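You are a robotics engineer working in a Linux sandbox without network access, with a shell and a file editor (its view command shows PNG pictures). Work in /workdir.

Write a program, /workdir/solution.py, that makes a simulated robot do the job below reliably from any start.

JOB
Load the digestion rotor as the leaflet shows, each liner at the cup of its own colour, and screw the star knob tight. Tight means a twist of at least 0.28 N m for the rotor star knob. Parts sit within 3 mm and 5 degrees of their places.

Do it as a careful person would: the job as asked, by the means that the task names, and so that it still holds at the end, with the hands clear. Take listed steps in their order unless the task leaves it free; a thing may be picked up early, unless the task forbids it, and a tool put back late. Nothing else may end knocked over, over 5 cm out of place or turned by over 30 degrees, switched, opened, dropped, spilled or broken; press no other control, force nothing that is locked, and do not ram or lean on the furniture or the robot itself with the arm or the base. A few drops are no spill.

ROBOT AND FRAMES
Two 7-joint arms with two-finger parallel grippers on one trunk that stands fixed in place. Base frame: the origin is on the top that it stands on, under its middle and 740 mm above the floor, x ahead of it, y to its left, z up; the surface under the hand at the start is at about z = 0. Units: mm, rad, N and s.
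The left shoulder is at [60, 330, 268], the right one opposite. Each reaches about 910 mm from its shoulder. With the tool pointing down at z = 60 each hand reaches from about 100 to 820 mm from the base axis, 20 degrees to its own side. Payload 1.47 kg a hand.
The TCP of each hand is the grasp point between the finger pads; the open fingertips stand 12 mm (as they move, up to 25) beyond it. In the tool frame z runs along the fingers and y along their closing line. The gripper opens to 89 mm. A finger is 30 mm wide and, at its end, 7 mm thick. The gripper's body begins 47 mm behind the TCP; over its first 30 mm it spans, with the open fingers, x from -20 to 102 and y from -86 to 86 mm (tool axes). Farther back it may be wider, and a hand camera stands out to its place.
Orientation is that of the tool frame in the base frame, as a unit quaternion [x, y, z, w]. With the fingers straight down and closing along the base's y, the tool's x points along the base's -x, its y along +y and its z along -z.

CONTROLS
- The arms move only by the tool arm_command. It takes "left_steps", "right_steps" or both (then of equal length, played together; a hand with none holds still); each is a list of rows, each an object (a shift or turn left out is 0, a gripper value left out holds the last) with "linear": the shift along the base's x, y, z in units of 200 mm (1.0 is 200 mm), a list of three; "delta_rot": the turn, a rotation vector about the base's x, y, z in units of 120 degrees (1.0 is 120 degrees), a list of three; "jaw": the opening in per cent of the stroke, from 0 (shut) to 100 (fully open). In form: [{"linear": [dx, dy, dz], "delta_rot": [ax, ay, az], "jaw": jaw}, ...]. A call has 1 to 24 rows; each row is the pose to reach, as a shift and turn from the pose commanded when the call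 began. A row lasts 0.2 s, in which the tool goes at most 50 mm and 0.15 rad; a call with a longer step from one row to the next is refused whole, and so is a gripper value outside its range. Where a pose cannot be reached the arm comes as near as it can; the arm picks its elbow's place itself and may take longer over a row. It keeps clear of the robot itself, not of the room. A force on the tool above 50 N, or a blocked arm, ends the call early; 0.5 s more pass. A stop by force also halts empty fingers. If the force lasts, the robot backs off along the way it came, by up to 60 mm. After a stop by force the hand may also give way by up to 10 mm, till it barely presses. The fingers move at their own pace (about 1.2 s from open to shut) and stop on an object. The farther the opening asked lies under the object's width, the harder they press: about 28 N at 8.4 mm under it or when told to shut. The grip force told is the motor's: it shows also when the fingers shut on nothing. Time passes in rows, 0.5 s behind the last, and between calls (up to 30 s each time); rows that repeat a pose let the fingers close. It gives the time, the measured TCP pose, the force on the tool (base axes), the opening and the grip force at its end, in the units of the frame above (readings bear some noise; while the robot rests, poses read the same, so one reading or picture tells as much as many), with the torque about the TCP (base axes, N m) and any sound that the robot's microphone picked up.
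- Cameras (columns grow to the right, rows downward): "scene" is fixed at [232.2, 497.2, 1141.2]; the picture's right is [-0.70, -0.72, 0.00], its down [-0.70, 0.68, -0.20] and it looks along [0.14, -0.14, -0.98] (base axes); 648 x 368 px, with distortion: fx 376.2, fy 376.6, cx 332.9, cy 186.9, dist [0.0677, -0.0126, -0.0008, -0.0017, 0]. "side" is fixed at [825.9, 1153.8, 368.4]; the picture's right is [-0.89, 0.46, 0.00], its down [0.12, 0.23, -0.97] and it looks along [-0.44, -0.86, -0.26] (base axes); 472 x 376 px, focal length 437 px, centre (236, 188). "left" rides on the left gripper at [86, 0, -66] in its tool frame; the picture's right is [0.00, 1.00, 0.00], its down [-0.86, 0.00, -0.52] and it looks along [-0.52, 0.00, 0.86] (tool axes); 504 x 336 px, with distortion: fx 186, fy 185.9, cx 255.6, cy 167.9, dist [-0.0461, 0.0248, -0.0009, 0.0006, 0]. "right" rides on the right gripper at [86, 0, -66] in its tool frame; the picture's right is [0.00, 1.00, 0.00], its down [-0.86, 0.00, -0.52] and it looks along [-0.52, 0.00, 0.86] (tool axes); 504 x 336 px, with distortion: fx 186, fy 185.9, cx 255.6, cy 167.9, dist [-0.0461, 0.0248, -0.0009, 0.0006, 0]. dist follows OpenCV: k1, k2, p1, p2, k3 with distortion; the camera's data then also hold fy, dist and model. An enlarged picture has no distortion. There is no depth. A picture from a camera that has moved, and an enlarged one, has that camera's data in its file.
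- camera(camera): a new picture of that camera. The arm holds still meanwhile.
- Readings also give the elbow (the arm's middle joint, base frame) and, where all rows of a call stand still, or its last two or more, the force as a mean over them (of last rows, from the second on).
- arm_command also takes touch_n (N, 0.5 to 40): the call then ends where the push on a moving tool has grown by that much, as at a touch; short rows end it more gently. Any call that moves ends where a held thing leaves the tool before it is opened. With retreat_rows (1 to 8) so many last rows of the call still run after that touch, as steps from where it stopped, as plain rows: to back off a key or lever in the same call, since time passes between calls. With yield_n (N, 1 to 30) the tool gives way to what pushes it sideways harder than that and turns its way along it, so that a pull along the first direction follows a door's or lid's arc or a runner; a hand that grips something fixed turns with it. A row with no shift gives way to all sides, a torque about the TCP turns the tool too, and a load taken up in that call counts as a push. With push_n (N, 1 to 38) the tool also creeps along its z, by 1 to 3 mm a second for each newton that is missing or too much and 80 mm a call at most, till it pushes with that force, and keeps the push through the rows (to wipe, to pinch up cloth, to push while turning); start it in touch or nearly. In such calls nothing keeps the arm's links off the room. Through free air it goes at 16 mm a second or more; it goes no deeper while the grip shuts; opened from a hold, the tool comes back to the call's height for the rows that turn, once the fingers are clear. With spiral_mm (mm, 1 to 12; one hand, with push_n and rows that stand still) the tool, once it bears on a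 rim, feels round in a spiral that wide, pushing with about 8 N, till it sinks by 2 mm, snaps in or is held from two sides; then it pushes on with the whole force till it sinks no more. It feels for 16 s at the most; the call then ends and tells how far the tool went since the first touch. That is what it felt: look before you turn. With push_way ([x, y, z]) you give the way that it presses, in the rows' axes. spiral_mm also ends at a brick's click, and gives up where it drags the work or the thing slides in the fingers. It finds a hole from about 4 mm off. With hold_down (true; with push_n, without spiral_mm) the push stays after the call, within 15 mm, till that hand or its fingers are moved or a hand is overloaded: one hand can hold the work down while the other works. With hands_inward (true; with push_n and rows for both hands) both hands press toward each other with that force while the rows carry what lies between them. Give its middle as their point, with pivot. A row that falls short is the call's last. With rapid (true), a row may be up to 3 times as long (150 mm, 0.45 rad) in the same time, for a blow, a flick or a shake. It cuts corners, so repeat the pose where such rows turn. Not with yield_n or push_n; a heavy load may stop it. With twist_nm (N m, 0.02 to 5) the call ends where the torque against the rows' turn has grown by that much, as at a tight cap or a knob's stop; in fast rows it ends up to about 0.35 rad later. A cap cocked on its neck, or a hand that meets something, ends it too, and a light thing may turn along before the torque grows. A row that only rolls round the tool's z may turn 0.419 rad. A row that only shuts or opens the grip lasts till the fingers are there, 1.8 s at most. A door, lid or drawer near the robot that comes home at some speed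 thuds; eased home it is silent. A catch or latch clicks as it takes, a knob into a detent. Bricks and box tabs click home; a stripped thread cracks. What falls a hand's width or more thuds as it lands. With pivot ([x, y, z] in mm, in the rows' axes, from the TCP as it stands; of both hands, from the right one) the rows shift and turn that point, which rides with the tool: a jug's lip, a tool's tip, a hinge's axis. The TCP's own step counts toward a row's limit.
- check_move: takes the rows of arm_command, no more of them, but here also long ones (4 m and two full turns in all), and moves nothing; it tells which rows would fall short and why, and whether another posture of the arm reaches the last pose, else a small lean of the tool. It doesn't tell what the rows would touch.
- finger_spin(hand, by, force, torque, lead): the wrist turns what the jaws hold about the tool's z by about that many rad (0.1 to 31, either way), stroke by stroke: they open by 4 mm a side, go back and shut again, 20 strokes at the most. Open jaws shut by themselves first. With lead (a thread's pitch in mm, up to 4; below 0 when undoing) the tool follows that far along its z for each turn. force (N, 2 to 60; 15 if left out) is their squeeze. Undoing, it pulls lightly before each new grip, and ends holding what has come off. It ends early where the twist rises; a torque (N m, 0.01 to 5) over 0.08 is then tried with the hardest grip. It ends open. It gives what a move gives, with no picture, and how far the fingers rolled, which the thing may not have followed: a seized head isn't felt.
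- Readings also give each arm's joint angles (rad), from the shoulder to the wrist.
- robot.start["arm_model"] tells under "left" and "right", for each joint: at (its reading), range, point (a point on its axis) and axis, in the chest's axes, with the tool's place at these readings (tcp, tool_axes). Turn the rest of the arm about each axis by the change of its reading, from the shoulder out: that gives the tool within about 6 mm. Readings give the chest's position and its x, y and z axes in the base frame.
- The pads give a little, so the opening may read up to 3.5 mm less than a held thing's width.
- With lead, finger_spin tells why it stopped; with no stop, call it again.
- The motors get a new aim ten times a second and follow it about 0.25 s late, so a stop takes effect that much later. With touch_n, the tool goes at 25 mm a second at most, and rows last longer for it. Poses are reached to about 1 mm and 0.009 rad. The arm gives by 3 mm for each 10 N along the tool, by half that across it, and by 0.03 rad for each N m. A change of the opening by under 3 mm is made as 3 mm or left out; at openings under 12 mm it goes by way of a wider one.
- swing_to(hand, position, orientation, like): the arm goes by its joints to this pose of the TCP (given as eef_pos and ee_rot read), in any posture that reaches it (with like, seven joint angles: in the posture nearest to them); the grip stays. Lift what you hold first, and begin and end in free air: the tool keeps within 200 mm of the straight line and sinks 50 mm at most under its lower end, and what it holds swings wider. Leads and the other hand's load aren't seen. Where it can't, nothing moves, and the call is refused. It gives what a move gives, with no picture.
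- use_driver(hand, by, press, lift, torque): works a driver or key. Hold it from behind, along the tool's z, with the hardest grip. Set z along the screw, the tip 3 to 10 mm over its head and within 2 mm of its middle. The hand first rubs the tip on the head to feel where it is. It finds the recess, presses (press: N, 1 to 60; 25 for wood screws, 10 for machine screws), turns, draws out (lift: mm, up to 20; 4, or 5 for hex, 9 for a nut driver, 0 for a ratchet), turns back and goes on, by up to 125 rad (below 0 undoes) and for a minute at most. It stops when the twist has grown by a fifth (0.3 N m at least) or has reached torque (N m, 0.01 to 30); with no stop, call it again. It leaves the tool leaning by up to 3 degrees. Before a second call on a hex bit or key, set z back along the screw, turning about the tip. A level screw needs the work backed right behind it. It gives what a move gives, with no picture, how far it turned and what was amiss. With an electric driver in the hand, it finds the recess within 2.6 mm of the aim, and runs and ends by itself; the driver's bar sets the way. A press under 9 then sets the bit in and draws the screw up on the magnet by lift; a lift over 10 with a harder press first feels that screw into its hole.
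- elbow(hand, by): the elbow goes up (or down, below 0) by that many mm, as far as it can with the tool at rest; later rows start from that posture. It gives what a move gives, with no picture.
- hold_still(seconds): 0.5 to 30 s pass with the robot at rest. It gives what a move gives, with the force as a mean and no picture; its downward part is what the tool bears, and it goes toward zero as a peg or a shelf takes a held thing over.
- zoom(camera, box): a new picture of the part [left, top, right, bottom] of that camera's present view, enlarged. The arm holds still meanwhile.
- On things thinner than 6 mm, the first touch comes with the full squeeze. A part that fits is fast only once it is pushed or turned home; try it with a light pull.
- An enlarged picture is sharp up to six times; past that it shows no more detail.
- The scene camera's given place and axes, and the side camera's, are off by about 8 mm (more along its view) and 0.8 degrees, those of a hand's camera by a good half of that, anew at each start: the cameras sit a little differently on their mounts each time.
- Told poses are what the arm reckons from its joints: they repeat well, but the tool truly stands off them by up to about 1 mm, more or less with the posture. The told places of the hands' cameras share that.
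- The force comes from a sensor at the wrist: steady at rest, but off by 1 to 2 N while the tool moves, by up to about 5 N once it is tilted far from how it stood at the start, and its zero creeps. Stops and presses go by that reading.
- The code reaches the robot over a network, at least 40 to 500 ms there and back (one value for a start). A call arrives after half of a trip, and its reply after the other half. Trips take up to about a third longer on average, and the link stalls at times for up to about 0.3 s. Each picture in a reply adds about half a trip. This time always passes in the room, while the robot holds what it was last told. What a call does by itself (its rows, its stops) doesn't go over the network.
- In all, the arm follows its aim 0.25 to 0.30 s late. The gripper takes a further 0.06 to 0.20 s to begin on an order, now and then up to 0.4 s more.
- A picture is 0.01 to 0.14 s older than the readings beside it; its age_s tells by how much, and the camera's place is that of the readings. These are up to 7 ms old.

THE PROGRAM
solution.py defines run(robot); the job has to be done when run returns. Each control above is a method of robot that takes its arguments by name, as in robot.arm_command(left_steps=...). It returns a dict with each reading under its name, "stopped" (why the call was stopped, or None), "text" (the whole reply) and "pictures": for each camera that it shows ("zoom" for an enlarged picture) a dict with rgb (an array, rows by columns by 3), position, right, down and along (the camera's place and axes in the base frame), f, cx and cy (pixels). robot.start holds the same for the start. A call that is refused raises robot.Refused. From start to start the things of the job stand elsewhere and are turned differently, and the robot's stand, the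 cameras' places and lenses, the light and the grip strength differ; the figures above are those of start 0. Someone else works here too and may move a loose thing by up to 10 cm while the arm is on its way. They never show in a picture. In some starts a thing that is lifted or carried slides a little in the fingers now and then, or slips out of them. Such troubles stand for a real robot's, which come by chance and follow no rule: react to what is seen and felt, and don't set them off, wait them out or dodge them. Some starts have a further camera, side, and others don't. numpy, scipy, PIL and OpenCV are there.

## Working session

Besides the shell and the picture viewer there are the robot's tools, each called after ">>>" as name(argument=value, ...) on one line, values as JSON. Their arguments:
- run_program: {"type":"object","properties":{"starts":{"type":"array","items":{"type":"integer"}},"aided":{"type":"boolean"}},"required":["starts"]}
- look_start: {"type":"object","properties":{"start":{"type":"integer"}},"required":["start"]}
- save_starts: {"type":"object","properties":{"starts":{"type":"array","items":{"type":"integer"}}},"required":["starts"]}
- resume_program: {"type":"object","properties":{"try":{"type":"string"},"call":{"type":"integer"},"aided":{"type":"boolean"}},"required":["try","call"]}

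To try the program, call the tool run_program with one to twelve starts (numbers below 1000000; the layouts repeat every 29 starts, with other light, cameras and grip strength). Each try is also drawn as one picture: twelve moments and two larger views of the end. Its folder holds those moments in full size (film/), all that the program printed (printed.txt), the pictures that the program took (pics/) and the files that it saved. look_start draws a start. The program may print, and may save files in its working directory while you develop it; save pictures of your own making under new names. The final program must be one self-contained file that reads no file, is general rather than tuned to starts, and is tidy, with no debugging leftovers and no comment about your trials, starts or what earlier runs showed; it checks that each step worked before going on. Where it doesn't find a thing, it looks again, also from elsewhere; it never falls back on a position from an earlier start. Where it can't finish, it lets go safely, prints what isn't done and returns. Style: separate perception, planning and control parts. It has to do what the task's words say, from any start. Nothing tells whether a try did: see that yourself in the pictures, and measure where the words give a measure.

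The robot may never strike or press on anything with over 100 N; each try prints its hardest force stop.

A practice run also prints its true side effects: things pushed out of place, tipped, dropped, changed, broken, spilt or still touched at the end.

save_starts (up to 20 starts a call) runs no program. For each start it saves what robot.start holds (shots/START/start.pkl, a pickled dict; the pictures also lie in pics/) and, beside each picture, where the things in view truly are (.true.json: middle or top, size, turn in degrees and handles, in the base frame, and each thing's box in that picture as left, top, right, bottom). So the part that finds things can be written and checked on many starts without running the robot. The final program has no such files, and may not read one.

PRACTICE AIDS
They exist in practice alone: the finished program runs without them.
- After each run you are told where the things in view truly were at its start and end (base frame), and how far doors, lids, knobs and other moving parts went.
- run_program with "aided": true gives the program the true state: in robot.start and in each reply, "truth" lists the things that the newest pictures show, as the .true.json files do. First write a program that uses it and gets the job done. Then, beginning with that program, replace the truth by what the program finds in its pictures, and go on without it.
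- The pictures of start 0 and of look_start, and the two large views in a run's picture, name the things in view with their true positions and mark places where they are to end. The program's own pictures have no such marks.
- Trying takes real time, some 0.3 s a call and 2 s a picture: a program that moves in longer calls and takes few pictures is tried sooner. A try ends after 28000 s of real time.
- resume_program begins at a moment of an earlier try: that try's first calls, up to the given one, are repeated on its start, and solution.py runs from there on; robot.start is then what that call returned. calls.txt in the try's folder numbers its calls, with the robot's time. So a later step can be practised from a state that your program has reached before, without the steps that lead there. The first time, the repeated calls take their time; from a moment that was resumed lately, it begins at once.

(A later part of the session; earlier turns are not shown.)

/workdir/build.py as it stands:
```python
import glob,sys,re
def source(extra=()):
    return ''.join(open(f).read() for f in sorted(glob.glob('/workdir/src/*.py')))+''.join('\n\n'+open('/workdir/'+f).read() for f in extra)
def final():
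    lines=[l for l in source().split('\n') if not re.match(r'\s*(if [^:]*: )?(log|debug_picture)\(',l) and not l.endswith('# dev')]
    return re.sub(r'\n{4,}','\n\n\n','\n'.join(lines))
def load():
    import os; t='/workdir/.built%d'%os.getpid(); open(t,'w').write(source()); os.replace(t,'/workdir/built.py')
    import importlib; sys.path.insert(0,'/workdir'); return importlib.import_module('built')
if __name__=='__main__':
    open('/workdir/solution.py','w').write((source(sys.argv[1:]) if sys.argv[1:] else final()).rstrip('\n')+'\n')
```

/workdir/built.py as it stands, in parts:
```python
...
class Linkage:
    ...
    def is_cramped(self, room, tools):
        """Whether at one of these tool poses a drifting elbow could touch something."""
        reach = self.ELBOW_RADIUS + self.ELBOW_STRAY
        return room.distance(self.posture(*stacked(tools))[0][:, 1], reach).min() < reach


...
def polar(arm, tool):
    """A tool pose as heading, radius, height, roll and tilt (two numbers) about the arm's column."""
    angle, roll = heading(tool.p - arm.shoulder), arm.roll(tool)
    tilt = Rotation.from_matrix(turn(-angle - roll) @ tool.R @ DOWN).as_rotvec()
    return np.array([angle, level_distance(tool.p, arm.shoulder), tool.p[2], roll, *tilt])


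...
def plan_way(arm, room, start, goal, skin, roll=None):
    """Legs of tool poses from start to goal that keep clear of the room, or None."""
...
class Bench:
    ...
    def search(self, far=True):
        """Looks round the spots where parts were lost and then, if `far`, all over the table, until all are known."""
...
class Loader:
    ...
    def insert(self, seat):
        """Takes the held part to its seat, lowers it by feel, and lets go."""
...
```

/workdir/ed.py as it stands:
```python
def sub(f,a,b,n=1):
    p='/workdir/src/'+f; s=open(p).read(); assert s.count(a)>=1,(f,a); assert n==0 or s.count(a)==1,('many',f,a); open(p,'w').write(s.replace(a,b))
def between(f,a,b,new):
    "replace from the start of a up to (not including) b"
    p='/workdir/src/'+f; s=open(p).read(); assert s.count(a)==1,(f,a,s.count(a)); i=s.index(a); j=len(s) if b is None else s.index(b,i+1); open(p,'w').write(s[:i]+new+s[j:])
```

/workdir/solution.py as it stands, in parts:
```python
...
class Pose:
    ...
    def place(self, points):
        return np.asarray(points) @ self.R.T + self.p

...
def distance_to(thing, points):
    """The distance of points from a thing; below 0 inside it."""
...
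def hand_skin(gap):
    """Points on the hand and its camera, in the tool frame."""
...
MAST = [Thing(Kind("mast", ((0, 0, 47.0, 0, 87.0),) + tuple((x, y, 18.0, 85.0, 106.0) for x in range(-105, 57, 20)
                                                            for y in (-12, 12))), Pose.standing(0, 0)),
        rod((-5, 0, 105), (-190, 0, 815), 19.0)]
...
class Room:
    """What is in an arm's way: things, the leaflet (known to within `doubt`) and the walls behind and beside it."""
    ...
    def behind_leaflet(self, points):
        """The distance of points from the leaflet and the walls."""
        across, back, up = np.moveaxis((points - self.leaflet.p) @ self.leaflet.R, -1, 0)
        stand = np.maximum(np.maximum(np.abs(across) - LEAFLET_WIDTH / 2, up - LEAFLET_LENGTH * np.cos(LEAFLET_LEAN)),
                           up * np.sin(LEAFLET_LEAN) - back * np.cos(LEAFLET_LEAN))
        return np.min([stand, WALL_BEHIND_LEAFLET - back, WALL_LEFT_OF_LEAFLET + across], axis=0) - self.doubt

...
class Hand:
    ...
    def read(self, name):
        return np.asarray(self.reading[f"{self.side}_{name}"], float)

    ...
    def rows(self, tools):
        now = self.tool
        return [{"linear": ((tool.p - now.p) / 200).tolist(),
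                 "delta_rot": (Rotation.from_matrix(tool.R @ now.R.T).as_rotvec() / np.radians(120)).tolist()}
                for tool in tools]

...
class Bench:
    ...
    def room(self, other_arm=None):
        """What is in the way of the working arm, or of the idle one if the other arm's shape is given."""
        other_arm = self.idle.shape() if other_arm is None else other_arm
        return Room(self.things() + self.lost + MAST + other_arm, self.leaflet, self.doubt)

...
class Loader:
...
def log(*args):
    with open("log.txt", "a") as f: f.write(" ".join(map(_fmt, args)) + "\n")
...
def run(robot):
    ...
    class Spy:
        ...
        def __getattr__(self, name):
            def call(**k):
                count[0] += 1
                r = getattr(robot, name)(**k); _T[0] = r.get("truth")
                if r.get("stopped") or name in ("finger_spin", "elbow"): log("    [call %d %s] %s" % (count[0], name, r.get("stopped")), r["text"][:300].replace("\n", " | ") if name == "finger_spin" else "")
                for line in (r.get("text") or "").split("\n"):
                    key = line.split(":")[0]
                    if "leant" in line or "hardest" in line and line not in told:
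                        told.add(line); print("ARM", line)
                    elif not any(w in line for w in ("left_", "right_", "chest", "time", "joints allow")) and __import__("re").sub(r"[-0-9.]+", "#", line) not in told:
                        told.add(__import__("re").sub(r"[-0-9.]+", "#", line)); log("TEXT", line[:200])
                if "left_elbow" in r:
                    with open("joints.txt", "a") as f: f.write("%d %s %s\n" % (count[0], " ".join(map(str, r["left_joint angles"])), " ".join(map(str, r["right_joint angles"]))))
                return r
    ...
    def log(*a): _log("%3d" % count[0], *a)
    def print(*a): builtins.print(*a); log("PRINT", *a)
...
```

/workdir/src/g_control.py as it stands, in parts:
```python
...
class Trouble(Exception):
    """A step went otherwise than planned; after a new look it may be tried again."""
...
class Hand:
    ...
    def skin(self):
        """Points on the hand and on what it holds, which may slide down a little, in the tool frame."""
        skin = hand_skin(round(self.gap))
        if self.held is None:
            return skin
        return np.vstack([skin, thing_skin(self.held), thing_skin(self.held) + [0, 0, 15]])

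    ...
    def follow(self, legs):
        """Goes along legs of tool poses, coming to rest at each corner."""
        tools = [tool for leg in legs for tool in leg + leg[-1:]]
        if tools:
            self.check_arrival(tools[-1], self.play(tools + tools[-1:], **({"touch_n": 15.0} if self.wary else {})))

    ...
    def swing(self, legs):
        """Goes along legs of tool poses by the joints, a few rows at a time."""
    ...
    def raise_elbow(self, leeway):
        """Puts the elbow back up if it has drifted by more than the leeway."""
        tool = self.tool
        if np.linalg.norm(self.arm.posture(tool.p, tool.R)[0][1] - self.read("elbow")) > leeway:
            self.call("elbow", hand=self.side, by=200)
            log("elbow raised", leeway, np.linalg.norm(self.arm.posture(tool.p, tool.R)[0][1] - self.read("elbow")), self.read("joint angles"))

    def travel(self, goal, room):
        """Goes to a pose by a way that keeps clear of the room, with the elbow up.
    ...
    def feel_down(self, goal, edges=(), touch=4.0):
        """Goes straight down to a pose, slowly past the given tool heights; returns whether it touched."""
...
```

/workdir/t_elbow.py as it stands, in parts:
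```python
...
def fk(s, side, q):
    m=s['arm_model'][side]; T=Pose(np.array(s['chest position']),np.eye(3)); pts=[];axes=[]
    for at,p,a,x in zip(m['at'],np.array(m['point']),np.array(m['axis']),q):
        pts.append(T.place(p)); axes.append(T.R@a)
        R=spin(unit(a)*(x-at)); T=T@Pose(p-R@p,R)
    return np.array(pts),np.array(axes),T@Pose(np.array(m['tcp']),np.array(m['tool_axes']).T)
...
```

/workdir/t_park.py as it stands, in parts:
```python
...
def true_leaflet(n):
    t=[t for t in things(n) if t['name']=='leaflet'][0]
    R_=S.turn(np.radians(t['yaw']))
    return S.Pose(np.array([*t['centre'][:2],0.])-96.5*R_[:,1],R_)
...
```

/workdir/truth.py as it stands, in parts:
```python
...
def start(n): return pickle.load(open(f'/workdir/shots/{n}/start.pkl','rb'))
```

>>> run_program(starts=[186,212,208,221,229,216,217,211,213,222,223,227])

```text
start 186: the program ran to its end; ended at 972 s after 503 calls; force stops 0; side effects: none; picture: runs/058_start186/film.png
truly, at the start (base frame, mm): digestion rotor middle [253.0, 204.0, 84.0], turned -66.0 degrees; pressure sleeve middle [377.0, 88.0, 42.0], turned 38.0 degrees; red banded liner middle [162.0, -63.0, 52.0], turned -68.0 degrees; liner lid middle [370.0, 355.0, 14.0], turned 99.0 degrees; pressure sleeve middle [446.0, 234.0, 42.0], turned -117.0 degrees; yellow banded liner middle [196.0, -14.0, 52.0], turned 60.0 degrees; liner lid middle [563.0, 280.0, 14.0], turned 94.0 degrees; pressure sleeve middle [471.0, 166.0, 42.0], turned 122.0 degrees; green banded liner middle [322.0, -31.0, 52.0], turned -64.0 degrees; liner lid middle [192.0, 413.0, 14.0], turned -52.0 degrees; pressure sleeve middle [450.0, 445.0, 42.0], turned -35.0 degrees; blue banded liner middle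 [252.0, -96.0, 52.0], turned -78.0 degrees; liner lid middle [86.0, 147.0, 14.0], turned -91.0 degrees; rotor clamping cross middle [606.0, 464.0, 15.0], turned -144.0 degrees; rotor star knob middle [35.0, -132.0, 11.0], turned -67.0 degrees; leaflet middle [511.0, -62.0, 133.0], turned -135.0 degrees
truly, at the end (base frame, mm): digestion rotor middle [253.0, 204.0, 84.0], turned -66.0 degrees; pressure sleeve middle [234.0, 151.0, 56.0], turned 7.0 degrees; red banded liner middle [201.0, 224.0, 66.0], turned -16.0 degrees; liner lid middle [201.0, 224.0, 124.0], turned -42.0 degrees; pressure sleeve middle [273.0, 256.0, 56.0], turned -29.0 degrees; yellow banded liner middle [234.0, 152.0, 66.0], turned 57.0 degrees; liner lid middle [274.0, 256.0, 124.0], turned 104.0 degrees; pressure sleeve middle [306.0, 184.0, 56.0], turned 111.0 degrees; green banded liner middle [306.0, 184.0, 66.0], turned -30.0 degrees; liner lid middle [307.0, 184.0, 124.0], turned -113.0 degrees; pressure sleeve middle [201.0, 224.0, 56.0], turned -167.0 degrees; blue banded liner middle [274.0, 256.0, 66.0], turned 20.0 degrees; liner lid middle [234.0, 151.0, 124.0], turned -61.0 degrees; rotor clamping cross middle [254.0, 204.0, 138.0], turned -156.0 degrees; rotor star knob middle [253.0, 204.0, 164.0], turned 138.0 degrees
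The rotor is loaded and the knob tightened to 0.45 N m.
real 664 s, cpu 72 s, calls 503

start 212: the program ran to its end; ended at 1289 s after 721 calls; force stops 0; side effects: none; picture: runs/058_start212/film.png
truly, at the start (base frame, mm): digestion rotor middle [308.0, 208.0, 84.0], turned -147.0 degrees; pressure sleeve middle [565.0, 362.0, 42.0], turned -98.0 degrees; red banded liner middle [275.0, -99.0, 52.0], turned 28.0 degrees; liner lid middle [460.0, 517.0, 14.0], turned -128.0 degrees; pressure sleeve middle [453.0, 329.0, 42.0], turned 44.0 degrees; yellow banded liner middle [251.0, 24.0, 52.0], turned -151.0 degrees; liner lid middle [458.0, 121.0, 14.0], turned -163.0 degrees; pressure sleeve middle [661.0, 366.0, 42.0], turned 56.0 degrees; green banded liner middle [183.0, -18.0, 52.0], turned 132.0 degrees; liner lid middle [500.0, 267.0, 14.0], turned -18.0 degrees; pressure sleeve middle [591.0, 244.0, 42.0], turned -125.0 degrees; blue banded liner middle [75.0, 69.0, 52.0], turned 107.0 degrees; liner lid middle [148.0, 107.0, 14.0], turned 155.0 degrees; rotor clamping cross middle [628.0, 541.0, 15.0], turned 156.0 degrees; rotor star knob middle [89.0, -160.0, 11.0], turned -6.0 degrees; leaflet middle [557.0, 0.0, 133.0], turned -135.0 degrees
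truly, at the end (base frame, mm): digestion rotor middle [308.0, 208.0, 84.0], turned -148.0 degrees; pressure sleeve middle [253.0, 221.0, 56.0], turned 100.0 degrees; red banded liner middle [321.0, 263.0, 66.0], turned 58.0 degrees; liner lid middle [321.0, 263.0, 124.0], turned -124.0 degrees; pressure sleeve middle [321.0, 263.0, 56.0], turned 112.0 degrees; yellow banded liner middle [253.0, 221.0, 66.0], turned 100.0 degrees; liner lid middle [253.0, 221.0, 124.0], turned 85.0 degrees; pressure sleeve middle [297.0, 153.0, 56.0], turned -34.0 degrees; green banded liner middle [297.0, 153.0, 66.0], turned 138.0 degrees; liner lid middle [297.0, 153.0, 124.0], turned -51.0 degrees; pressure sleeve middle [364.0, 196.0, 56.0], turned -127.0 degrees; blue banded liner middle [363.0, 195.0, 66.0], turned 86.0 degrees; liner lid middle [364.0, 195.0, 124.0], turned -156.0 degrees; rotor clamping cross middle [309.0, 208.0, 138.0], turned 122.0 degrees; rotor star knob middle [308.0, 208.0, 164.0], turned 13.0 degrees
liner at the blue cup: a move was stopped: stopped in row 4 (left hand): the held thing left the tool; the commanded pose is now the measured one
liner at the blue cup: a move was stopped: stopped in row 4 (left hand): the held thing left the tool; the commanded pose is now the measured one
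lid at the yellow cup: the part is no longer where it was
The rotor is loaded and the knob tightened to 0.47 N m.
real 841 s, cpu 86 s, calls 721

start 208: the program ran to its end; ended at 866 s after 525 calls; force stops 0; side effects: none; picture: runs/058_start208/film.png
truly, at the start (base frame, mm): digestion rotor middle [273.0, 273.0, 84.0], turned -37.0 degrees; pressure sleeve middle [444.0, 191.0, 42.0], turned -41.0 degrees; red banded liner middle [299.0, -135.0, 52.0], turned 17.0 degrees; liner lid middle [495.0, 394.0, 14.0], turned 142.0 degrees; pressure sleeve middle [394.0, 420.0, 42.0], turned -157.0 degrees; yellow banded liner middle [230.0, 16.0, 52.0], turned -136.0 degrees; liner lid middle [414.0, 100.0, 14.0], turned 135.0 degrees; pressure sleeve middle [476.0, 303.0, 42.0], turned -126.0 degrees; green banded liner middle [341.0, 24.0, 52.0], turned 2.0 degrees; liner lid middle [366.0, 147.0, 14.0], turned -35.0 degrees; pressure sleeve middle [736.0, 240.0, 42.0], turned 134.0 degrees; blue banded liner middle [182.0, -25.0, 52.0], turned 49.0 degrees; liner lid middle [117.0, 193.0, 14.0], turned -104.0 degrees; rotor clamping cross middle [760.0, 418.0, 15.0], turned 116.0 degrees; rotor star knob middle [162.0, -134.0, 11.0], turned 6.0 degrees; leaflet middle [547.0, 14.0, 133.0], turned -137.0 degrees
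truly, at the end (base frame, mm): digestion rotor middle [273.0, 273.0, 84.0], turned -37.0 degrees; pressure sleeve middle [266.0, 329.0, 56.0], turned 37.0 degrees; red banded liner middle [217.0, 265.0, 66.0], turned 112.0 degrees; liner lid middle [280.0, 217.0, 124.0], turned 102.0 degrees; pressure sleeve middle [328.0, 280.0, 56.0], turned -170.0 degrees; yellow banded liner middle [280.0, 217.0, 66.0], turned -32.0 degrees; liner lid middle [266.0, 328.0, 124.0], turned 172.0 degrees; pressure sleeve middle [280.0, 218.0, 56.0], turned 161.0 degrees; green banded liner middle [328.0, 280.0, 66.0], turned -37.0 degrees; liner lid middle [218.0, 265.0, 124.0], turned -98.0 degrees; pressure sleeve middle [217.0, 265.0, 56.0], turned -59.0 degrees; blue banded liner middle [266.0, 328.0, 66.0], turned -107.0 degrees; liner lid middle [329.0, 280.0, 124.0], turned -56.0 degrees; rotor clamping cross middle [273.0, 273.0, 138.0], turned -128.0 degrees; rotor star knob middle [273.0, 273.0, 164.0], turned 68.0 degrees
lid at the yellow cup: the part is no longer where it was
The rotor is loaded and the knob tightened to 0.46 N m.
real 627 s, cpu 67 s, calls 525

start 221: the program ran to its end; ended at 866 s after 539 calls; force stops 0; side effects: none; picture: runs/058_start221/film.png
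truly, at the start (base frame, mm): digestion rotor middle [382.0, 139.0, 84.0], turned -37.0 degrees; pressure sleeve middle [224.0, 283.0, 42.0], turned 58.0 degrees; red banded liner middle [272.0, -83.0, 52.0], turned -160.0 degrees; liner lid middle [356.0, 366.0, 14.0], turned -7.0 degrees; pressure sleeve middle [562.0, 229.0, 42.0], turned 75.0 degrees; yellow banded liner middle [235.0, 200.0, 52.0], turned 23.0 degrees; liner lid middle [473.0, 259.0, 14.0], turned -88.0 degrees; pressure sleeve middle [487.0, 626.0, 42.0], turned -175.0 degrees; green banded liner middle [269.0, -8.0, 52.0], turned 144.0 degrees; liner lid middle [153.0, 221.0, 14.0], turned -77.0 degrees; pressure sleeve middle [614.0, 368.0, 42.0], turned 51.0 degrees; blue banded liner middle [166.0, 66.0, 52.0], turned -108.0 degrees; liner lid middle [206.0, -136.0, 14.0], turned -53.0 degrees; rotor clamping cross middle [477.0, 425.0, 15.0], turned 162.0 degrees; rotor star knob middle [108.0, 131.0, 11.0], turned -105.0 degrees; leaflet middle [544.0, -25.0, 133.0], turned -136.0 degrees
truly, at the end (base frame, mm): digestion rotor middle [382.0, 139.0, 84.0], turned -37.0 degrees; pressure sleeve middle [438.0, 147.0, 56.0], turned 106.0 degrees; red banded liner middle [327.0, 131.0, 66.0], turned 62.0 degrees; liner lid middle [327.0, 130.0, 124.0], turned -99.0 degrees; pressure sleeve middle [390.0, 84.0, 56.0], turned 13.0 degrees; yellow banded liner middle [390.0, 84.0, 66.0], turned -3.0 degrees; liner lid middle [374.0, 194.0, 124.0], turned -30.0 degrees; pressure sleeve middle [374.0, 194.0, 56.0], turned -107.0 degrees; green banded liner middle [438.0, 146.0, 66.0], turned -174.0 degrees; liner lid middle [438.0, 146.0, 124.0], turned -59.0 degrees; pressure sleeve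 middle [327.0, 131.0, 56.0], turned -112.0 degrees; blue banded liner middle [374.0, 194.0, 66.0], turned 32.0 degrees; liner lid middle [390.0, 84.0, 124.0], turned -15.0 degrees; rotor clamping cross middle [382.0, 138.0, 138.0], turned 53.0 degrees; rotor star knob middle [382.0, 139.0, 164.0], turned -56.0 degrees
knob: the part is no longer where it was
The rotor is loaded and the knob tightened to 0.46 N m.
real 565 s, cpu 42 s, calls 539

start 229: the program ran to its end; ended at 1083 s after 671 calls; force stops 0; side effects: none; picture: runs/058_start229/film.png
truly, at the start (base frame, mm): digestion rotor middle [347.0, 205.0, 84.0], turned -138.0 degrees; pressure sleeve middle [417.0, 359.0, 42.0], turned 106.0 degrees; red banded liner middle [281.0, 8.0, 52.0], turned 160.0 degrees; liner lid middle [417.0, 61.0, 14.0], turned -7.0 degrees; pressure sleeve middle [606.0, 304.0, 42.0], turned 138.0 degrees; yellow banded liner middle [226.0, 106.0, 52.0], turned -30.0 degrees; liner lid middle [374.0, 572.0, 14.0], turned 148.0 degrees; pressure sleeve middle [482.0, 466.0, 42.0], turned -90.0 degrees; green banded liner middle [328.0, -35.0, 52.0], turned -136.0 degrees; liner lid middle [499.0, 272.0, 14.0], turned -93.0 degrees; pressure sleeve middle [183.0, 338.0, 42.0], turned 82.0 degrees; blue banded liner middle [144.0, 52.0, 52.0], turned 30.0 degrees; liner lid middle [129.0, -21.0, 14.0], turned 157.0 degrees; rotor clamping cross middle [618.0, 451.0, 15.0], turned 46.0 degrees; rotor star knob middle [65.0, -58.0, 11.0], turned -27.0 degrees; leaflet middle [544.0, -19.0, 133.0], turned -134.0 degrees
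truly, at the end (base frame, mm): digestion rotor middle [347.0, 205.0, 84.0], turned -138.0 degrees; pressure sleeve middle [344.0, 150.0, 56.0], turned 71.0 degrees; red banded liner middle [350.0, 262.0, 66.0], turned -151.0 degrees; liner lid middle [291.0, 208.0, 124.0], turned -150.0 degrees; pressure sleeve middle [350.0, 262.0, 56.0], turned -136.0 degrees; yellow banded liner middle [290.0, 208.0, 66.0], turned -125.0 degrees; liner lid middle [345.0, 150.0, 124.0], turned 64.0 degrees; pressure sleeve middle [290.0, 209.0, 56.0], turned 107.0 degrees; green banded liner middle [345.0, 150.0, 66.0], turned -143.0 degrees; liner lid middle [351.0, 262.0, 124.0], turned -47.0 degrees; pressure sleeve middle [404.0, 202.0, 56.0], turned 59.0 degrees; blue banded liner middle [404.0, 203.0, 66.0], turned 83.0 degrees; liner lid middle [404.0, 202.0, 124.0], turned 94.0 degrees; rotor clamping cross middle [348.0, 205.0, 138.0], turned 42.0 degrees; rotor star knob middle [347.0, 205.0, 164.0], turned 25.0 degrees
sleeve at the green cup: a move was stopped: stopped in row 6 (left hand): the held thing left the tool; the commanded pose is now the measured one
liner at the red cup: a move was stopped: stopped in row 4 (left hand): the held thing left the tool; the commanded pose is now the measured one
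The rotor is loaded and the knob tightened to 0.47 N m.
real 691 s, cpu 65 s, calls 671

start 216: the program ran to its end; ended at 761 s after 497 calls; force stops 0; side effects: none; picture: runs/058_start216/film.png
truly, at the start (base frame, mm): digestion rotor middle [184.0, 174.0, 84.0], turned -47.0 degrees; pressure sleeve middle [436.0, 273.0, 42.0], turned -38.0 degrees; red banded liner middle [231.0, -88.0, 52.0], turned -71.0 degrees; liner lid middle [347.0, 413.0, 14.0], turned -135.0 degrees; pressure sleeve middle [334.0, 248.0, 42.0], turned -47.0 degrees; yellow banded liner middle [157.0, -48.0, 52.0], turned -114.0 degrees; liner lid middle [386.0, 98.0, 14.0], turned 175.0 degrees; pressure sleeve middle [372.0, 319.0, 42.0], turned -129.0 degrees; green banded liner middle [308.0, -9.0, 52.0], turned 38.0 degrees; liner lid middle [168.0, -135.0, 14.0], turned -97.0 degrees; pressure sleeve middle [584.0, 238.0, 42.0], turned -116.0 degrees; blue banded liner middle [85.0, 39.0, 52.0], turned 34.0 degrees; liner lid middle [242.0, 10.0, 14.0], turned -77.0 degrees; rotor clamping cross middle [554.0, 485.0, 15.0], turned -64.0 degrees; rotor star knob middle [97.0, -104.0, 11.0], turned 11.0 degrees; leaflet middle [500.0, -44.0, 133.0], turned -133.0 degrees
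truly, at the end (base frame, mm): digestion rotor middle [184.0, 174.0, 84.0], turned -47.0 degrees; pressure sleeve middle [240.0, 172.0, 56.0], turned -30.0 degrees; red banded liner middle [128.0, 175.0, 66.0], turned 128.0 degrees; liner lid middle [240.0, 171.0, 124.0], turned 173.0 degrees; pressure sleeve middle [182.0, 118.0, 56.0], turned -119.0 degrees; yellow banded liner middle [182.0, 118.0, 66.0], turned -96.0 degrees; liner lid middle [128.0, 175.0, 124.0], turned 73.0 degrees; pressure sleeve middle [128.0, 176.0, 56.0], turned 20.0 degrees; green banded liner middle [240.0, 171.0, 66.0], turned 75.0 degrees; liner lid middle [182.0, 117.0, 124.0], turned -99.0 degrees; pressure sleeve middle [186.0, 230.0, 56.0], turned -158.0 degrees; blue banded liner middle [187.0, 230.0, 66.0], turned -108.0 degrees; liner lid middle [187.0, 230.0, 124.0], turned -9.0 degrees; rotor clamping cross middle [184.0, 174.0, 138.0], turned -137.0 degrees; rotor star knob middle [184.0, 174.0, 164.0], turned -3.0 degrees
The rotor is loaded and the knob tightened to 0.49 N m.
real 583 s, cpu 60 s, calls 497

start 217: the program ran to its end; ended at 719 s after 470 calls; force stops 0; side effects: none; picture: runs/058_start217/film.png
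truly, at the start (base frame, mm): digestion rotor middle [355.0, -229.0, 84.0], turned -51.0 degrees; pressure sleeve middle [59.0, -202.0, 42.0], turned 25.0 degrees; red banded liner middle [707.0, -241.0, 52.0], turned -88.0 degrees; liner lid middle [433.0, -92.0, 14.0], turned -166.0 degrees; pressure sleeve middle [281.0, -65.0, 42.0], turned 150.0 degrees; yellow banded liner middle [470.0, -328.0, 52.0], turned -174.0 degrees; liner lid middle [246.0, -374.0, 14.0], turned -35.0 degrees; pressure sleeve middle [234.0, -141.0, 42.0], turned 5.0 degrees; green banded liner middle [540.0, -242.0, 52.0], turned -41.0 degrees; liner lid middle [632.0, -292.0, 14.0], turned -59.0 degrees; pressure sleeve middle [177.0, -38.0, 42.0], turned -112.0 degrees; blue banded liner middle [554.0, -372.0, 52.0], turned -147.0 degrees; liner lid middle [402.0, -405.0, 14.0], turned 143.0 degrees; rotor clamping cross middle [162.0, 133.0, 15.0], turned 85.0 degrees; rotor star knob middle [698.0, -458.0, 11.0], turned -10.0 degrees; leaflet middle [564.0, 0.0, 133.0], turned -44.0 degrees
truly, at the end (base frame, mm): digestion rotor middle [355.0, -229.0, 84.0], turned -52.0 degrees; pressure sleeve middle [411.0, -236.0, 56.0], turned -42.0 degrees; red banded liner middle [299.0, -223.0, 66.0], turned 9.0 degrees; liner lid middle [299.0, -223.0, 124.0], turned -72.0 degrees; pressure sleeve middle [362.0, -174.0, 56.0], turned 153.0 degrees; yellow banded liner middle [349.0, -285.0, 66.0], turned 117.0 degrees; liner lid middle [412.0, -235.0, 124.0], turned -2.0 degrees; pressure sleeve middle [299.0, -223.0, 56.0], turned 98.0 degrees; green banded liner middle [412.0, -236.0, 66.0], turned -35.0 degrees; liner lid middle [349.0, -285.0, 124.0], turned -76.0 degrees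; pressure sleeve middle [349.0, -285.0, 56.0], turned 112.0 degrees; blue banded liner middle [362.0, -174.0, 66.0], turned -95.0 degrees; liner lid middle [362.0, -174.0, 124.0], turned -174.0 degrees; rotor clamping cross middle [356.0, -229.0, 138.0], turned 129.0 degrees; rotor star knob middle [355.0, -229.0, 164.0], turned 2.0 degrees
The rotor is loaded and the knob tightened to 0.48 N m.
real 489 s, cpu 33 s, calls 470

start 211: the program ran to its end; ended at 852 s after 500 calls; force stops 0; side effects: none; picture: runs/058_start211/film.png
truly, at the start (base frame, mm): digestion rotor middle [348.0, 206.0, 84.0], turned -131.0 degrees; pressure sleeve middle [118.0, 213.0, 42.0], turned -32.0 degrees; red banded liner middle [194.0, -61.0, 52.0], turned -132.0 degrees; liner lid middle [665.0, 344.0, 14.0], turned -56.0 degrees; pressure sleeve middle [557.0, 395.0, 42.0], turned -90.0 degrees; yellow banded liner middle [232.0, 129.0, 52.0], turned -71.0 degrees; liner lid middle [324.0, 31.0, 14.0], turned -73.0 degrees; pressure sleeve middle [401.0, 413.0, 42.0], turned -140.0 degrees; green banded liner middle [247.0, 20.0, 52.0], turned 179.0 degrees; liner lid middle [56.0, 157.0, 14.0], turned -169.0 degrees; pressure sleeve middle [409.0, 62.0, 42.0], turned -27.0 degrees; blue banded liner middle [135.0, 83.0, 52.0], turned -71.0 degrees; liner lid middle [313.0, -44.0, 14.0], turned -142.0 degrees; rotor clamping cross middle [738.0, 529.0, 15.0], turned -93.0 degrees; rotor star knob middle [45.0, -79.0, 11.0], turned 40.0 degrees; leaflet middle [553.0, 2.0, 133.0], turned -133.0 degrees
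truly, at the end (base frame, mm): digestion rotor middle [348.0, 206.0, 84.0], turned -131.0 degrees; pressure sleeve middle [404.0, 210.0, 56.0], turned 12.0 degrees; red banded liner middle [344.0, 263.0, 66.0], turned 4.0 degrees; liner lid middle [293.0, 203.0, 124.0], turned -151.0 degrees; pressure sleeve middle [345.0, 263.0, 56.0], turned -7.0 degrees; yellow banded liner middle [293.0, 203.0, 66.0], turned -166.0 degrees; liner lid middle [353.0, 150.0, 124.0], turned -59.0 degrees; pressure sleeve middle [352.0, 150.0, 56.0], turned 155.0 degrees; green banded liner middle [353.0, 150.0, 66.0], turned -179.0 degrees; liner lid middle [405.0, 210.0, 124.0], turned -125.0 degrees; pressure sleeve middle [293.0, 203.0, 56.0], turned 178.0 degrees; blue banded liner middle [404.0, 210.0, 66.0], turned -19.0 degrees; liner lid middle [345.0, 262.0, 124.0], turned -28.0 degrees; rotor clamping cross middle [349.0, 207.0, 138.0], turned 139.0 degrees; rotor star knob middle [348.0, 206.0, 164.0], turned 94.0 degrees
The rotor is loaded and the knob tightened to 0.47 N m.
real 576 s, cpu 38 s, calls 500

start 213: the program ran to its end; ended at 983 s after 509 calls; force stops 0; side effects: none; picture: runs/058_start213/film.png
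truly, at the start (base frame, mm): digestion rotor middle [269.0, -314.0, 84.0], turned -85.0 degrees; pressure sleeve middle [55.0, -191.0, 42.0], turned -14.0 degrees; red banded liner middle [517.0, -553.0, 52.0], turned 91.0 degrees; liner lid middle [480.0, 27.0, 14.0], turned 24.0 degrees; pressure sleeve middle [441.0, -254.0, 42.0], turned -38.0 degrees; yellow banded liner middle [328.0, -488.0, 52.0], turned -135.0 degrees; liner lid middle [119.0, -125.0, 14.0], turned 67.0 degrees; pressure sleeve middle [402.0, -151.0, 42.0], turned -97.0 degrees; green banded liner middle [408.0, -521.0, 52.0], turned -69.0 degrees; liner lid middle [407.0, -408.0, 14.0], turned -27.0 degrees; pressure sleeve middle [222.0, -75.0, 42.0], turned 65.0 degrees; blue banded liner middle [246.0, -536.0, 52.0], turned -107.0 degrees; liner lid middle [245.0, -605.0, 14.0], turned 75.0 degrees; rotor clamping cross middle [142.0, 83.0, 15.0], turned -20.0 degrees; rotor star knob middle [449.0, -665.0, 11.0], turned 23.0 degrees; leaflet middle [592.0, -295.0, 133.0], turned -92.0 degrees
truly, at the end (base frame, mm): digestion rotor middle [268.0, -315.0, 84.0], turned -88.0 degrees; pressure sleeve middle [309.0, -353.0, 56.0], turned -116.0 degrees; red banded liner middle [226.0, -278.0, 66.0], turned -93.0 degrees; liner lid middle [306.0, -274.0, 124.0], turned -8.0 degrees; pressure sleeve middle [230.0, -356.0, 56.0], turned 149.0 degrees; yellow banded liner middle [230.0, -356.0, 66.0], turned 135.0 degrees; liner lid middle [310.0, -353.0, 124.0], turned -16.0 degrees; pressure sleeve middle [306.0, -274.0, 56.0], turned -109.0 degrees; green banded liner middle [309.0, -353.0, 66.0], turned -52.0 degrees; liner lid middle [230.0, -356.0, 124.0], turned -69.0 degrees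; pressure sleeve middle [226.0, -278.0, 56.0], turned 109.0 degrees; blue banded liner middle [305.0, -274.0, 66.0], turned -50.0 degrees; liner lid middle [227.0, -278.0, 124.0], turned -168.0 degrees; rotor clamping cross middle [268.0, -315.0, 138.0], turned -88.0 degrees; rotor star knob middle [268.0, -315.0, 164.0], turned 96.0 degrees
The rotor is loaded and the knob tightened to 0.45 N m.
real 654 s, cpu 63 s, calls 509

start 222: the program ran to its end; ended at 758 s after 465 calls; force stops 0; side effects: none; picture: runs/058_start222/film.png
truly, at the start (base frame, mm): digestion rotor middle [323.0, 187.0, 84.0], turned -141.0 degrees; pressure sleeve middle [327.0, 487.0, 42.0], turned -2.0 degrees; red banded liner middle [194.0, -88.0, 52.0], turned -62.0 degrees; liner lid middle [530.0, 206.0, 14.0], turned 97.0 degrees; pressure sleeve middle [217.0, 336.0, 42.0], turned 72.0 degrees; yellow banded liner middle [202.0, 13.0, 52.0], turned -23.0 degrees; liner lid middle [149.0, 270.0, 14.0], turned -15.0 degrees; pressure sleeve middle [437.0, 372.0, 42.0], turned -49.0 degrees; green banded liner middle [289.0, -38.0, 52.0], turned -157.0 degrees; liner lid middle [260.0, 49.0, 14.0], turned 58.0 degrees; pressure sleeve middle [627.0, 434.0, 42.0], turned -96.0 degrees; blue banded liner middle [166.0, 118.0, 52.0], turned 69.0 degrees; liner lid middle [368.0, 33.0, 14.0], turned -114.0 degrees; rotor clamping cross middle [700.0, 295.0, 15.0], turned 134.0 degrees; rotor star knob middle [110.0, 51.0, 11.0], turned -1.0 degrees; leaflet middle [513.0, -30.0, 133.0], turned -135.0 degrees
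truly, at the end (base frame, mm): digestion rotor middle [322.0, 187.0, 84.0], turned -142.0 degrees; pressure sleeve middle [315.0, 132.0, 56.0], turned -128.0 degrees; red banded liner middle [328.0, 242.0, 66.0], turned -47.0 degrees; liner lid middle [267.0, 193.0, 124.0], turned -29.0 degrees; pressure sleeve middle [377.0, 180.0, 56.0], turned 46.0 degrees; yellow banded liner middle [267.0, 194.0, 66.0], turned -120.0 degrees; liner lid middle [378.0, 180.0, 124.0], turned -21.0 degrees; pressure sleeve middle [328.0, 242.0, 56.0], turned 34.0 degrees; green banded liner middle [315.0, 131.0, 66.0], turned -165.0 degrees; liner lid middle [328.0, 242.0, 124.0], turned 121.0 degrees; pressure sleeve middle [267.0, 194.0, 56.0], turned 98.0 degrees; blue banded liner middle [377.0, 180.0, 66.0], turned 101.0 degrees; liner lid middle [315.0, 131.0, 124.0], turned -151.0 degrees; rotor clamping cross middle [322.0, 187.0, 138.0], turned 128.0 degrees; rotor star knob middle [322.0, 187.0, 164.0], turned -39.0 degrees
The rotor is loaded and the knob tightened to 0.48 N m.
real 518 s, cpu 35 s, calls 465

start 223: the program ran to its end; ended at 1000 s after 559 calls; force stops 0; side effects: none; picture: runs/058_start223/film.png
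truly, at the start (base frame, mm): digestion rotor middle [332.0, 178.0, 84.0], turned -131.0 degrees; pressure sleeve middle [593.0, 343.0, 42.0], turned 132.0 degrees; red banded liner middle [217.0, 3.0, 52.0], turned -104.0 degrees; liner lid middle [268.0, 341.0, 14.0], turned 117.0 degrees; pressure sleeve middle [461.0, 281.0, 42.0], turned -51.0 degrees; yellow banded liner middle [161.0, 296.0, 52.0], turned -97.0 degrees; liner lid middle [562.0, 425.0, 14.0], turned 167.0 degrees; pressure sleeve middle [376.0, 363.0, 42.0], turned 58.0 degrees; green banded liner middle [231.0, 83.0, 52.0], turned 172.0 degrees; liner lid middle [170.0, 148.0, 14.0], turned 52.0 degrees; pressure sleeve middle [514.0, 497.0, 42.0], turned 142.0 degrees; blue banded liner middle [169.0, 35.0, 52.0], turned -36.0 degrees; liner lid middle [101.0, 203.0, 14.0], turned -165.0 degrees; rotor clamping cross middle [711.0, 440.0, 15.0], turned -67.0 degrees; rotor star knob middle [60.0, 71.0, 11.0], turned -167.0 degrees; leaflet middle [604.0, 44.0, 133.0], turned -138.0 degrees
truly, at the end (base frame, mm): digestion rotor middle [333.0, 177.0, 84.0], turned -132.0 degrees; pressure sleeve middle [389.0, 179.0, 56.0], turned 130.0 degrees; red banded liner middle [331.0, 234.0, 66.0], turned 13.0 degrees; liner lid middle [332.0, 233.0, 124.0], turned 140.0 degrees; pressure sleeve middle [335.0, 121.0, 56.0], turned -129.0 degrees; yellow banded liner middle [277.0, 175.0, 66.0], turned 147.0 degrees; liner lid middle [277.0, 175.0, 124.0], turned 28.0 degrees; pressure sleeve middle [331.0, 234.0, 56.0], turned 147.0 degrees; green banded liner middle [335.0, 121.0, 66.0], turned 174.0 degrees; liner lid middle [335.0, 122.0, 124.0], turned 75.0 degrees; pressure sleeve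 middle [277.0, 174.0, 56.0], turned -15.0 degrees; blue banded liner middle [389.0, 179.0, 66.0], turned 23.0 degrees; liner lid middle [389.0, 179.0, 124.0], turned -45.0 degrees; rotor clamping cross middle [333.0, 178.0, 138.0], turned -133.0 degrees; rotor star knob middle [333.0, 177.0, 164.0], turned -157.0 degrees
sleeve at the blue cup: a move was stopped: stopped in row 4 (left hand): the held thing left the tool; the commanded pose is now the measured one
lid at the blue cup: the part is no longer where it was
The rotor is loaded and the knob tightened to 0.46 N m.
real 643 s, cpu 48 s, calls 559

start 227: the program ran to its end; ended at 774 s after 505 calls; force stops 0; side effects: none; picture: runs/058_start227/film.png
truly, at the start (base frame, mm): digestion rotor middle [301.0, 229.0, 84.0], turned -135.0 degrees; pressure sleeve middle [600.0, 281.0, 42.0], turned 31.0 degrees; red banded liner middle [250.0, -113.0, 52.0], turned -49.0 degrees; liner lid middle [522.0, 612.0, 14.0], turned -144.0 degrees; pressure sleeve middle [516.0, 364.0, 42.0], turned 11.0 degrees; yellow banded liner middle [175.0, 152.0, 52.0], turned 137.0 degrees; liner lid middle [422.0, 291.0, 14.0], turned -41.0 degrees; pressure sleeve middle [547.0, 199.0, 42.0], turned -76.0 degrees; green banded liner middle [365.0, 88.0, 52.0], turned 123.0 degrees; liner lid middle [264.0, 21.0, 14.0], turned 101.0 degrees; pressure sleeve middle [449.0, 152.0, 42.0], turned -124.0 degrees; blue banded liner middle [202.0, -15.0, 52.0], turned 138.0 degrees; liner lid middle [130.0, 247.0, 14.0], turned -117.0 degrees; rotor clamping cross middle [770.0, 377.0, 15.0], turned -95.0 degrees; rotor star knob middle [126.0, -98.0, 11.0], turned 156.0 degrees; leaflet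 middle [550.0, -19.0, 133.0], turned -136.0 degrees
truly, at the end (base frame, mm): digestion rotor middle [300.0, 228.0, 84.0], turned -136.0 degrees; pressure sleeve middle [244.0, 229.0, 56.0], turned -131.0 degrees; red banded liner middle [301.0, 284.0, 66.0], turned -17.0 degrees; liner lid middle [244.0, 228.0, 124.0], turned 54.0 degrees; pressure sleeve middle [300.0, 172.0, 56.0], turned -71.0 degrees; yellow banded liner middle [244.0, 229.0, 66.0], turned 52.0 degrees; liner lid middle [300.0, 171.0, 124.0], turned -82.0 degrees; pressure sleeve middle [355.0, 227.0, 56.0], turned -67.0 degrees; green banded liner middle [300.0, 171.0, 66.0], turned 112.0 degrees; liner lid middle [301.0, 284.0, 124.0], turned 174.0 degrees; pressure sleeve middle [301.0, 284.0, 56.0], turned -5.0 degrees; blue banded liner middle [356.0, 227.0, 66.0], turned -165.0 degrees; liner lid middle [356.0, 227.0, 124.0], turned -78.0 degrees; rotor clamping cross middle [301.0, 228.0, 138.0], turned 134.0 degrees; rotor star knob middle [300.0, 228.0, 164.0], turned -109.0 degrees
lid at the yellow cup: a move was stopped: stopped in row 6 (left hand): the held thing left the tool; the commanded pose is now the measured one
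The rotor is loaded and the knob tightened to 0.46 N m.
real 576 s, cpu 55 s, calls 505
```

```bash
cd /workdir && cp solution.py /tmp/keep.py && cat > t_clear.py <<'EOF'
from t_elbow import *
import sys
for d in sys.argv[1:]:
    n=int(d.split("start")[1].strip('/')); k=[int(x) for x in os.listdir("shots") if int(x)%29==n%29 and os.path.exists(f"shots/{x}/start.pkl")]
    s=start(k[0]); L=true_leaflet(k[0]); J=np.loadtxt(d+'/joints.txt'); rows=[]; seen=set()
    for r in J:
        for side,q in (('left',r[1:8]),('right',r[8:15])):
            key=(side,*q.round(2))
            if key in seen: continue
            seen.add(key)
            P,A,t=fk(s,side,q); corner=P[5]+A[4]*((P[3]-P[5])@A[4]); room=Room([],L)
            w=lambda p:room.behind_leaflet(np.atleast_2d(p)).min()
            links=np.vstack([np.linspace(a,b,10) for a,b in ((P[1],P[2]),(P[3],corner),(corner,P[5]),(P[5],P[6]))])
            rows.append((int(r[0]),side[0],w(P[3]),w(corner),w(P[2]),w(links),w(t.place(hand_skin(56))),distance_to(MAST[1],links).min(),abs(q[2])))
    out=[]
    for i,name in enumerate(('elbow','corner','j3pt','links','hand','mast'),2):
        r=min(rows,key=lambda r:r[i]); out.append('%s %.0f@%d%s'%(name,r[i],r[0],r[1]))
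    print(d[5:],*out,'maxj3 %.2f'%max(r[-1] for r in rows),'cramped',open(d+'/log.txt').read().count('cramped'))
EOF
python3 t_clear.py runs/058_start*; cat runs/058*/log.txt | grep TEXT | cut -c5- | sed 's/[-0-9.]\+/#/g' | sort | uniq -c | sort -rn | head -20; grep -h "elbow raised" runs/058*/log.txt | awk '{print $4,int($5/10)*10}' | sort | uniq -c; grep -h "cramped\|raised" runs/058_start212/log.txt | tail -20
```

```text
058_start186 elbow 225@1r corner 224@1r j3pt 231@1r links 141@5r hand 33@242l mast 77@416l maxj3 0.68 cramped 3
058_start208 elbow 179@1r corner 178@1r j3pt 180@1r links 119@107l hand 27@314l mast 107@435l maxj3 0.62 cramped 2
058_start211 elbow 182@1r corner 170@1r j3pt 187@1r links 121@1r hand 23@300l mast 75@391l maxj3 0.78 cramped 1
058_start212 elbow 189@568r corner 215@1r j3pt 166@568r links 58@359l hand 17@359l mast 113@245l maxj3 0.80 cramped 7
058_start213 elbow 458@175r corner 402@395r j3pt 440@1l links 84@175r hand 16@173r mast 66@423r maxj3 0.76 cramped 5
058_start216 elbow 230@1r corner 230@1r j3pt 233@1r links 144@17r hand 48@224l mast 131@177l maxj3 0.91 cramped 1
058_start217 elbow 218@1l corner 218@1l j3pt 218@1l links 99@160r hand 18@163r mast 154@140r maxj3 0.69 cramped 1
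058_start221 elbow 174@417r corner 163@417r j3pt 177@417r links 143@417r hand 28@106l mast 149@404r maxj3 0.82 cramped 6
058_start222 elbow 216@1r corner 216@1r j3pt 225@1r links 135@336l hand 21@294l mast 122@360l maxj3 0.80 cramped 1
058_start223 elbow 165@431r corner 151@417r j3pt 136@431r links 118@558r hand 44@558r mast 86@441r maxj3 0.95 cramped 5
058_start227 elbow 222@1r corner 223@1r j3pt 220@1r links 141@159l hand 15@159l mast 130@423l maxj3 0.79 cramped 1
058_start229 elbow 174@511r corner 159@511r j3pt 179@511r links 125@511r hand 19@372l mast 123@485r maxj3 0.92 cramped 6
     12 TEXT taken
     12 TEXT every row is in reach
     11 TEXT right hand out of reach, approached as far as the arm can: row #
     11 TEXT left hand out of reach, approached as far as the arm can: row #
     10 TEXT stopped in row # (left hand): the force on the tool changed by as much as was asked; the commanded pose now lies on the row's line, as far along as the tool got
      9 TEXT stopped in row # (left hand): the torque grew by the amount asked; the commanded pose is now the measured one
      5 TEXT stopped in row # (right hand): the force on the tool changed by as much as was asked; the commanded pose now lies on the row's line, as far along as the tool got
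      4 TEXT stopped in row # (left hand): the held thing left the tool; the commanded pose is now the measured one
      3 TEXT stopped in row # (right hand): the torque grew by the amount asked; the commanded pose is now the measured one
      3 TEXT heard: thud
      1 20.00 0
      5 20.00 10
      1 20.00 100
     67 20.00 20
     38 20.00 30
     42 20.00 40
     26 20.00 50
     15 20.00 60
      8 20.00 70
      7 70.00 0
      7 70.00 10
      1 70.00 100
     20 70.00 20
     26 70.00 30
     34 70.00 40
     33 70.00 50
     22 70.00 60
     27 70.00 70
     12 70.00 80
      3 70.00 90
536 elbow raised 20.00 2.30 [ 1.11  0.41  0.03  1.39 -0.01  1.34  2.21]
536 arrived right [ 1.11  0.41  0.03  1.39 -0.01  1.34  2.21] cramped
545 elbow raised 20.00 29.12 [ 0.84  0.43  0.39  1.39 -0.16  1.34 -2.1 ]
546 elbow raised 20.00 30.17 [ 0.84  0.43  0.39  1.39 -0.16  1.34 -2.1 ]
550 elbow raised 20.00 21.60 [ 0.88 -0.18  0.42  2.25 -0.07  1.14 -0.97]
552 elbow raised 20.00 44.63 [ 0.88 -0.33  0.46  2.42  0.01  1.19 -0.67]
554 elbow raised 20.00 32.74 [ 1.13 -0.45  0.24  2.58  0.03  1.26 -0.3 ]
556 elbow raised 20.00 43.03 [ 1.11 -0.56  0.25  2.69  0.1   1.31 -0.14]
558 elbow raised 20.00 48.30 [ 1.07 -0.71  0.24  2.82  0.18  1.38 -0.  ]
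558 arrived right [ 1.07 -0.71  0.24  2.82  0.18  1.38 -0.  ] cramped
570 elbow raised 20.00 47.31 [ 1.08 -0.7   0.23  2.81  0.18  1.37  0.02]
571 elbow raised 20.00 47.31 [ 1.08 -0.7   0.23  2.81  0.18  1.37  0.02]
573 elbow raised 20.00 29.89 [ 0.96 -0.36  0.28  2.58  0.26  1.24  0.31]
575 arrived right [0.89 0.1  0.33 2.15 0.34 1.04 1.02] cramped
587 elbow raised 20.00 35.05 [ 0.59 -0.6  -0.12  1.8  -0.05  2.    0.32]
589 elbow raised 20.00 62.42 [ 0.61 -0.63 -0.16  1.57 -0.12  2.19  0.24]
589 arrived right [ 0.61 -0.63 -0.16  1.57 -0.12  2.19  0.24] cramped
600 elbow raised 70.00 61.97 [ 0.91 -0.79  0.29  2.9   0.24  1.03 -0.27]
625 elbow raised 70.00 36.16 [ 0.65 -0.72 -0.15  2.56 -0.1   1.29 -1.9 ]
628 elbow raised 70.00 87.62 [ 0.02 -0.75  0.34  2.54  0.24  1.34  1.53]
```

```bash
cd /workdir && cat > t_self.py <<'EOF'
from t_elbow import *
from scipy.optimize import least_squares
s=start(12); rng=np.random.default_rng(0); rows=[]
Q=[]
for f in sorted(glob.glob('runs/058*/log.txt')):
    for l in open(f):
        m=re.search(r'(\d+) (arrived) (left|right) \[(.*?)\]',l)
        if m: Q.append((m.group(3),np.array(m.group(4).split(),float)))
Q=[q for q in Q if abs(q[1][2])>0.35]
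for i in rng.permutation(len(Q))[:60]:
    side,q=Q[i]; t=fk(s,side,q)[2]
    def res(x):
        u=fk(s,side,np.insert(x,2,0))[2]; return np.r_[u.p-t.p,200*Rotation.from_matrix(u.R@t.R.T).as_rotvec()]
    x0=np.delete(q,2); x0[0]+=q[2]*np.cos(q[1])
    q1=np.insert(least_squares(res,x0).x,2,0)
    mid=fk(s,side,(q+q1)/2)[2]
    rows.append((abs(q[2]),q[1],*(mid.p-t.p)))
rows.sort(); print(np.array(rows)[::2].round(1))
EOF
python3 t_self.py; grep -c swung runs/058*/log.txt
```

```text
[[  0.4  -0.6  -1.3   0.4   3.8]
 [  0.4  -0.6  -0.9   0.6   3.6]
 [  0.4  -0.3  -0.1  -0.1   1.9]
 [  0.4  -0.1   0.   -0.1   0.9]
 [  0.4  -0.4  -0.1   0.2   2.2]
 [  0.4  -0.1   0.   -0.    0.5]
 [  0.4  -0.   -0.   -0.    0.1]
 [  0.4   0.3  -0.5   0.2  -2.4]
 [  0.4  -0.2   0.2   0.3   1.4]
 [  0.4   0.9  -2.2   1.3  -5.7]
 [  0.4   0.1  -0.4   0.1  -0.8]
 [  0.4  -0.1   0.1  -0.1   0.8]
 [  0.4  -0.5  -0.3   1.7   4.8]
 [  0.4   0.1  -0.4   0.1  -0.9]
 [  0.4  -0.5  -1.9   0.2   5.1]
 [  0.4  -0.3  -0.2  -0.1   3.4]
 [  0.4   0.7  -1.1  -0.6  -3.7]
 [  0.5  -0.4  -0.7   0.1   4.7]
 [  0.5   0.1  -0.1   0.5  -1.8]
 [  0.5   1.   -4.1   1.8  -9.3]
 [  0.5   0.1  -0.7   0.1  -1.4]
 [  0.5   0.8  -4.    1.5 -10.1]
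 [  0.5   0.   -0.1   0.1  -0.4]
 [  0.6   0.3  -1.3   0.   -5. ]
 [  0.6   0.1  -0.2   0.1  -1.1]
 [  0.6  -0.3  -0.1  -0.9   5.1]
 [  0.6  -0.1   0.   -0.    1.5]
 [  0.7   0.1  -0.2   0.4  -3. ]
 [  0.8   0.1  -0.1   0.4  -2.5]
 [  0.8   0.6  -5.   -0.9 -17.8]]
runs/058_start186/log.txt:6
runs/058_start208/log.txt:6
runs/058_start211/log.txt:5
runs/058_start212/log.txt:21
runs/058_start213/log.txt:5
runs/058_start216/log.txt:8
runs/058_start217/log.txt:5
runs/058_start221/log.txt:18
runs/058_start222/log.txt:6
runs/058_start223/log.txt:6
runs/058_start227/log.txt:6
runs/058_start229/log.txt:11
```

```bash
cd /workdir && python3 - <<'EOF'
from ed import *
between('g_control.py','    def travel(self, goal, room):','    def feel_down(','''    def travel(self, goal, room):
        """Goes to a pose by a way that keeps clear of the room, with the elbow up.

        Rows give half of any turn about the column to the upper arm's own joint. That lets the elbow drift aside
        and, wound far, flips the shoulder over. So wide turns and cramped ways go by the joints.
        """
        start, joints = self.tool, self.read("joint angles")
        legs = plan_way(self.arm, room, start, goal, self.skin(), -self.arm.sense * joints[6])
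        if legs is None:
            raise Trouble("there is no free way")
        turned = self.arm.sense * (polar(self.arm, goal)[0] - polar(self.arm, start)[0])
        wide, flipped = abs(joints[2] + turned / 2) > 0.95, abs(joints[2]) > 2.0
        cramped = self.arm.is_cramped(room, [start, *itertools.chain(*legs)])
        if (wide or cramped) and not flipped:
            self.raise_elbow(45.0)
            self.swing(legs)
        else:
            self.follow(legs)
            self.raise_elbow(70.0)
        log("arrived", self.side, self.read("joint angles"), "cramped" if cramped else "")

''')
EOF
python3 build.py dev_log.py; python3 lint.py; for n in 12 9 18 26 5 8 10 14 21 0 4 6; do echo -n "$((232+n)) "; done
```

```text
unused []
undefined []
unused local run ['start', 'key', 'Refused']
unused local __getattr__ ['key']
unused local call ['key']
244 241 250 258 237 240 242 246 253 232 236 238 
```

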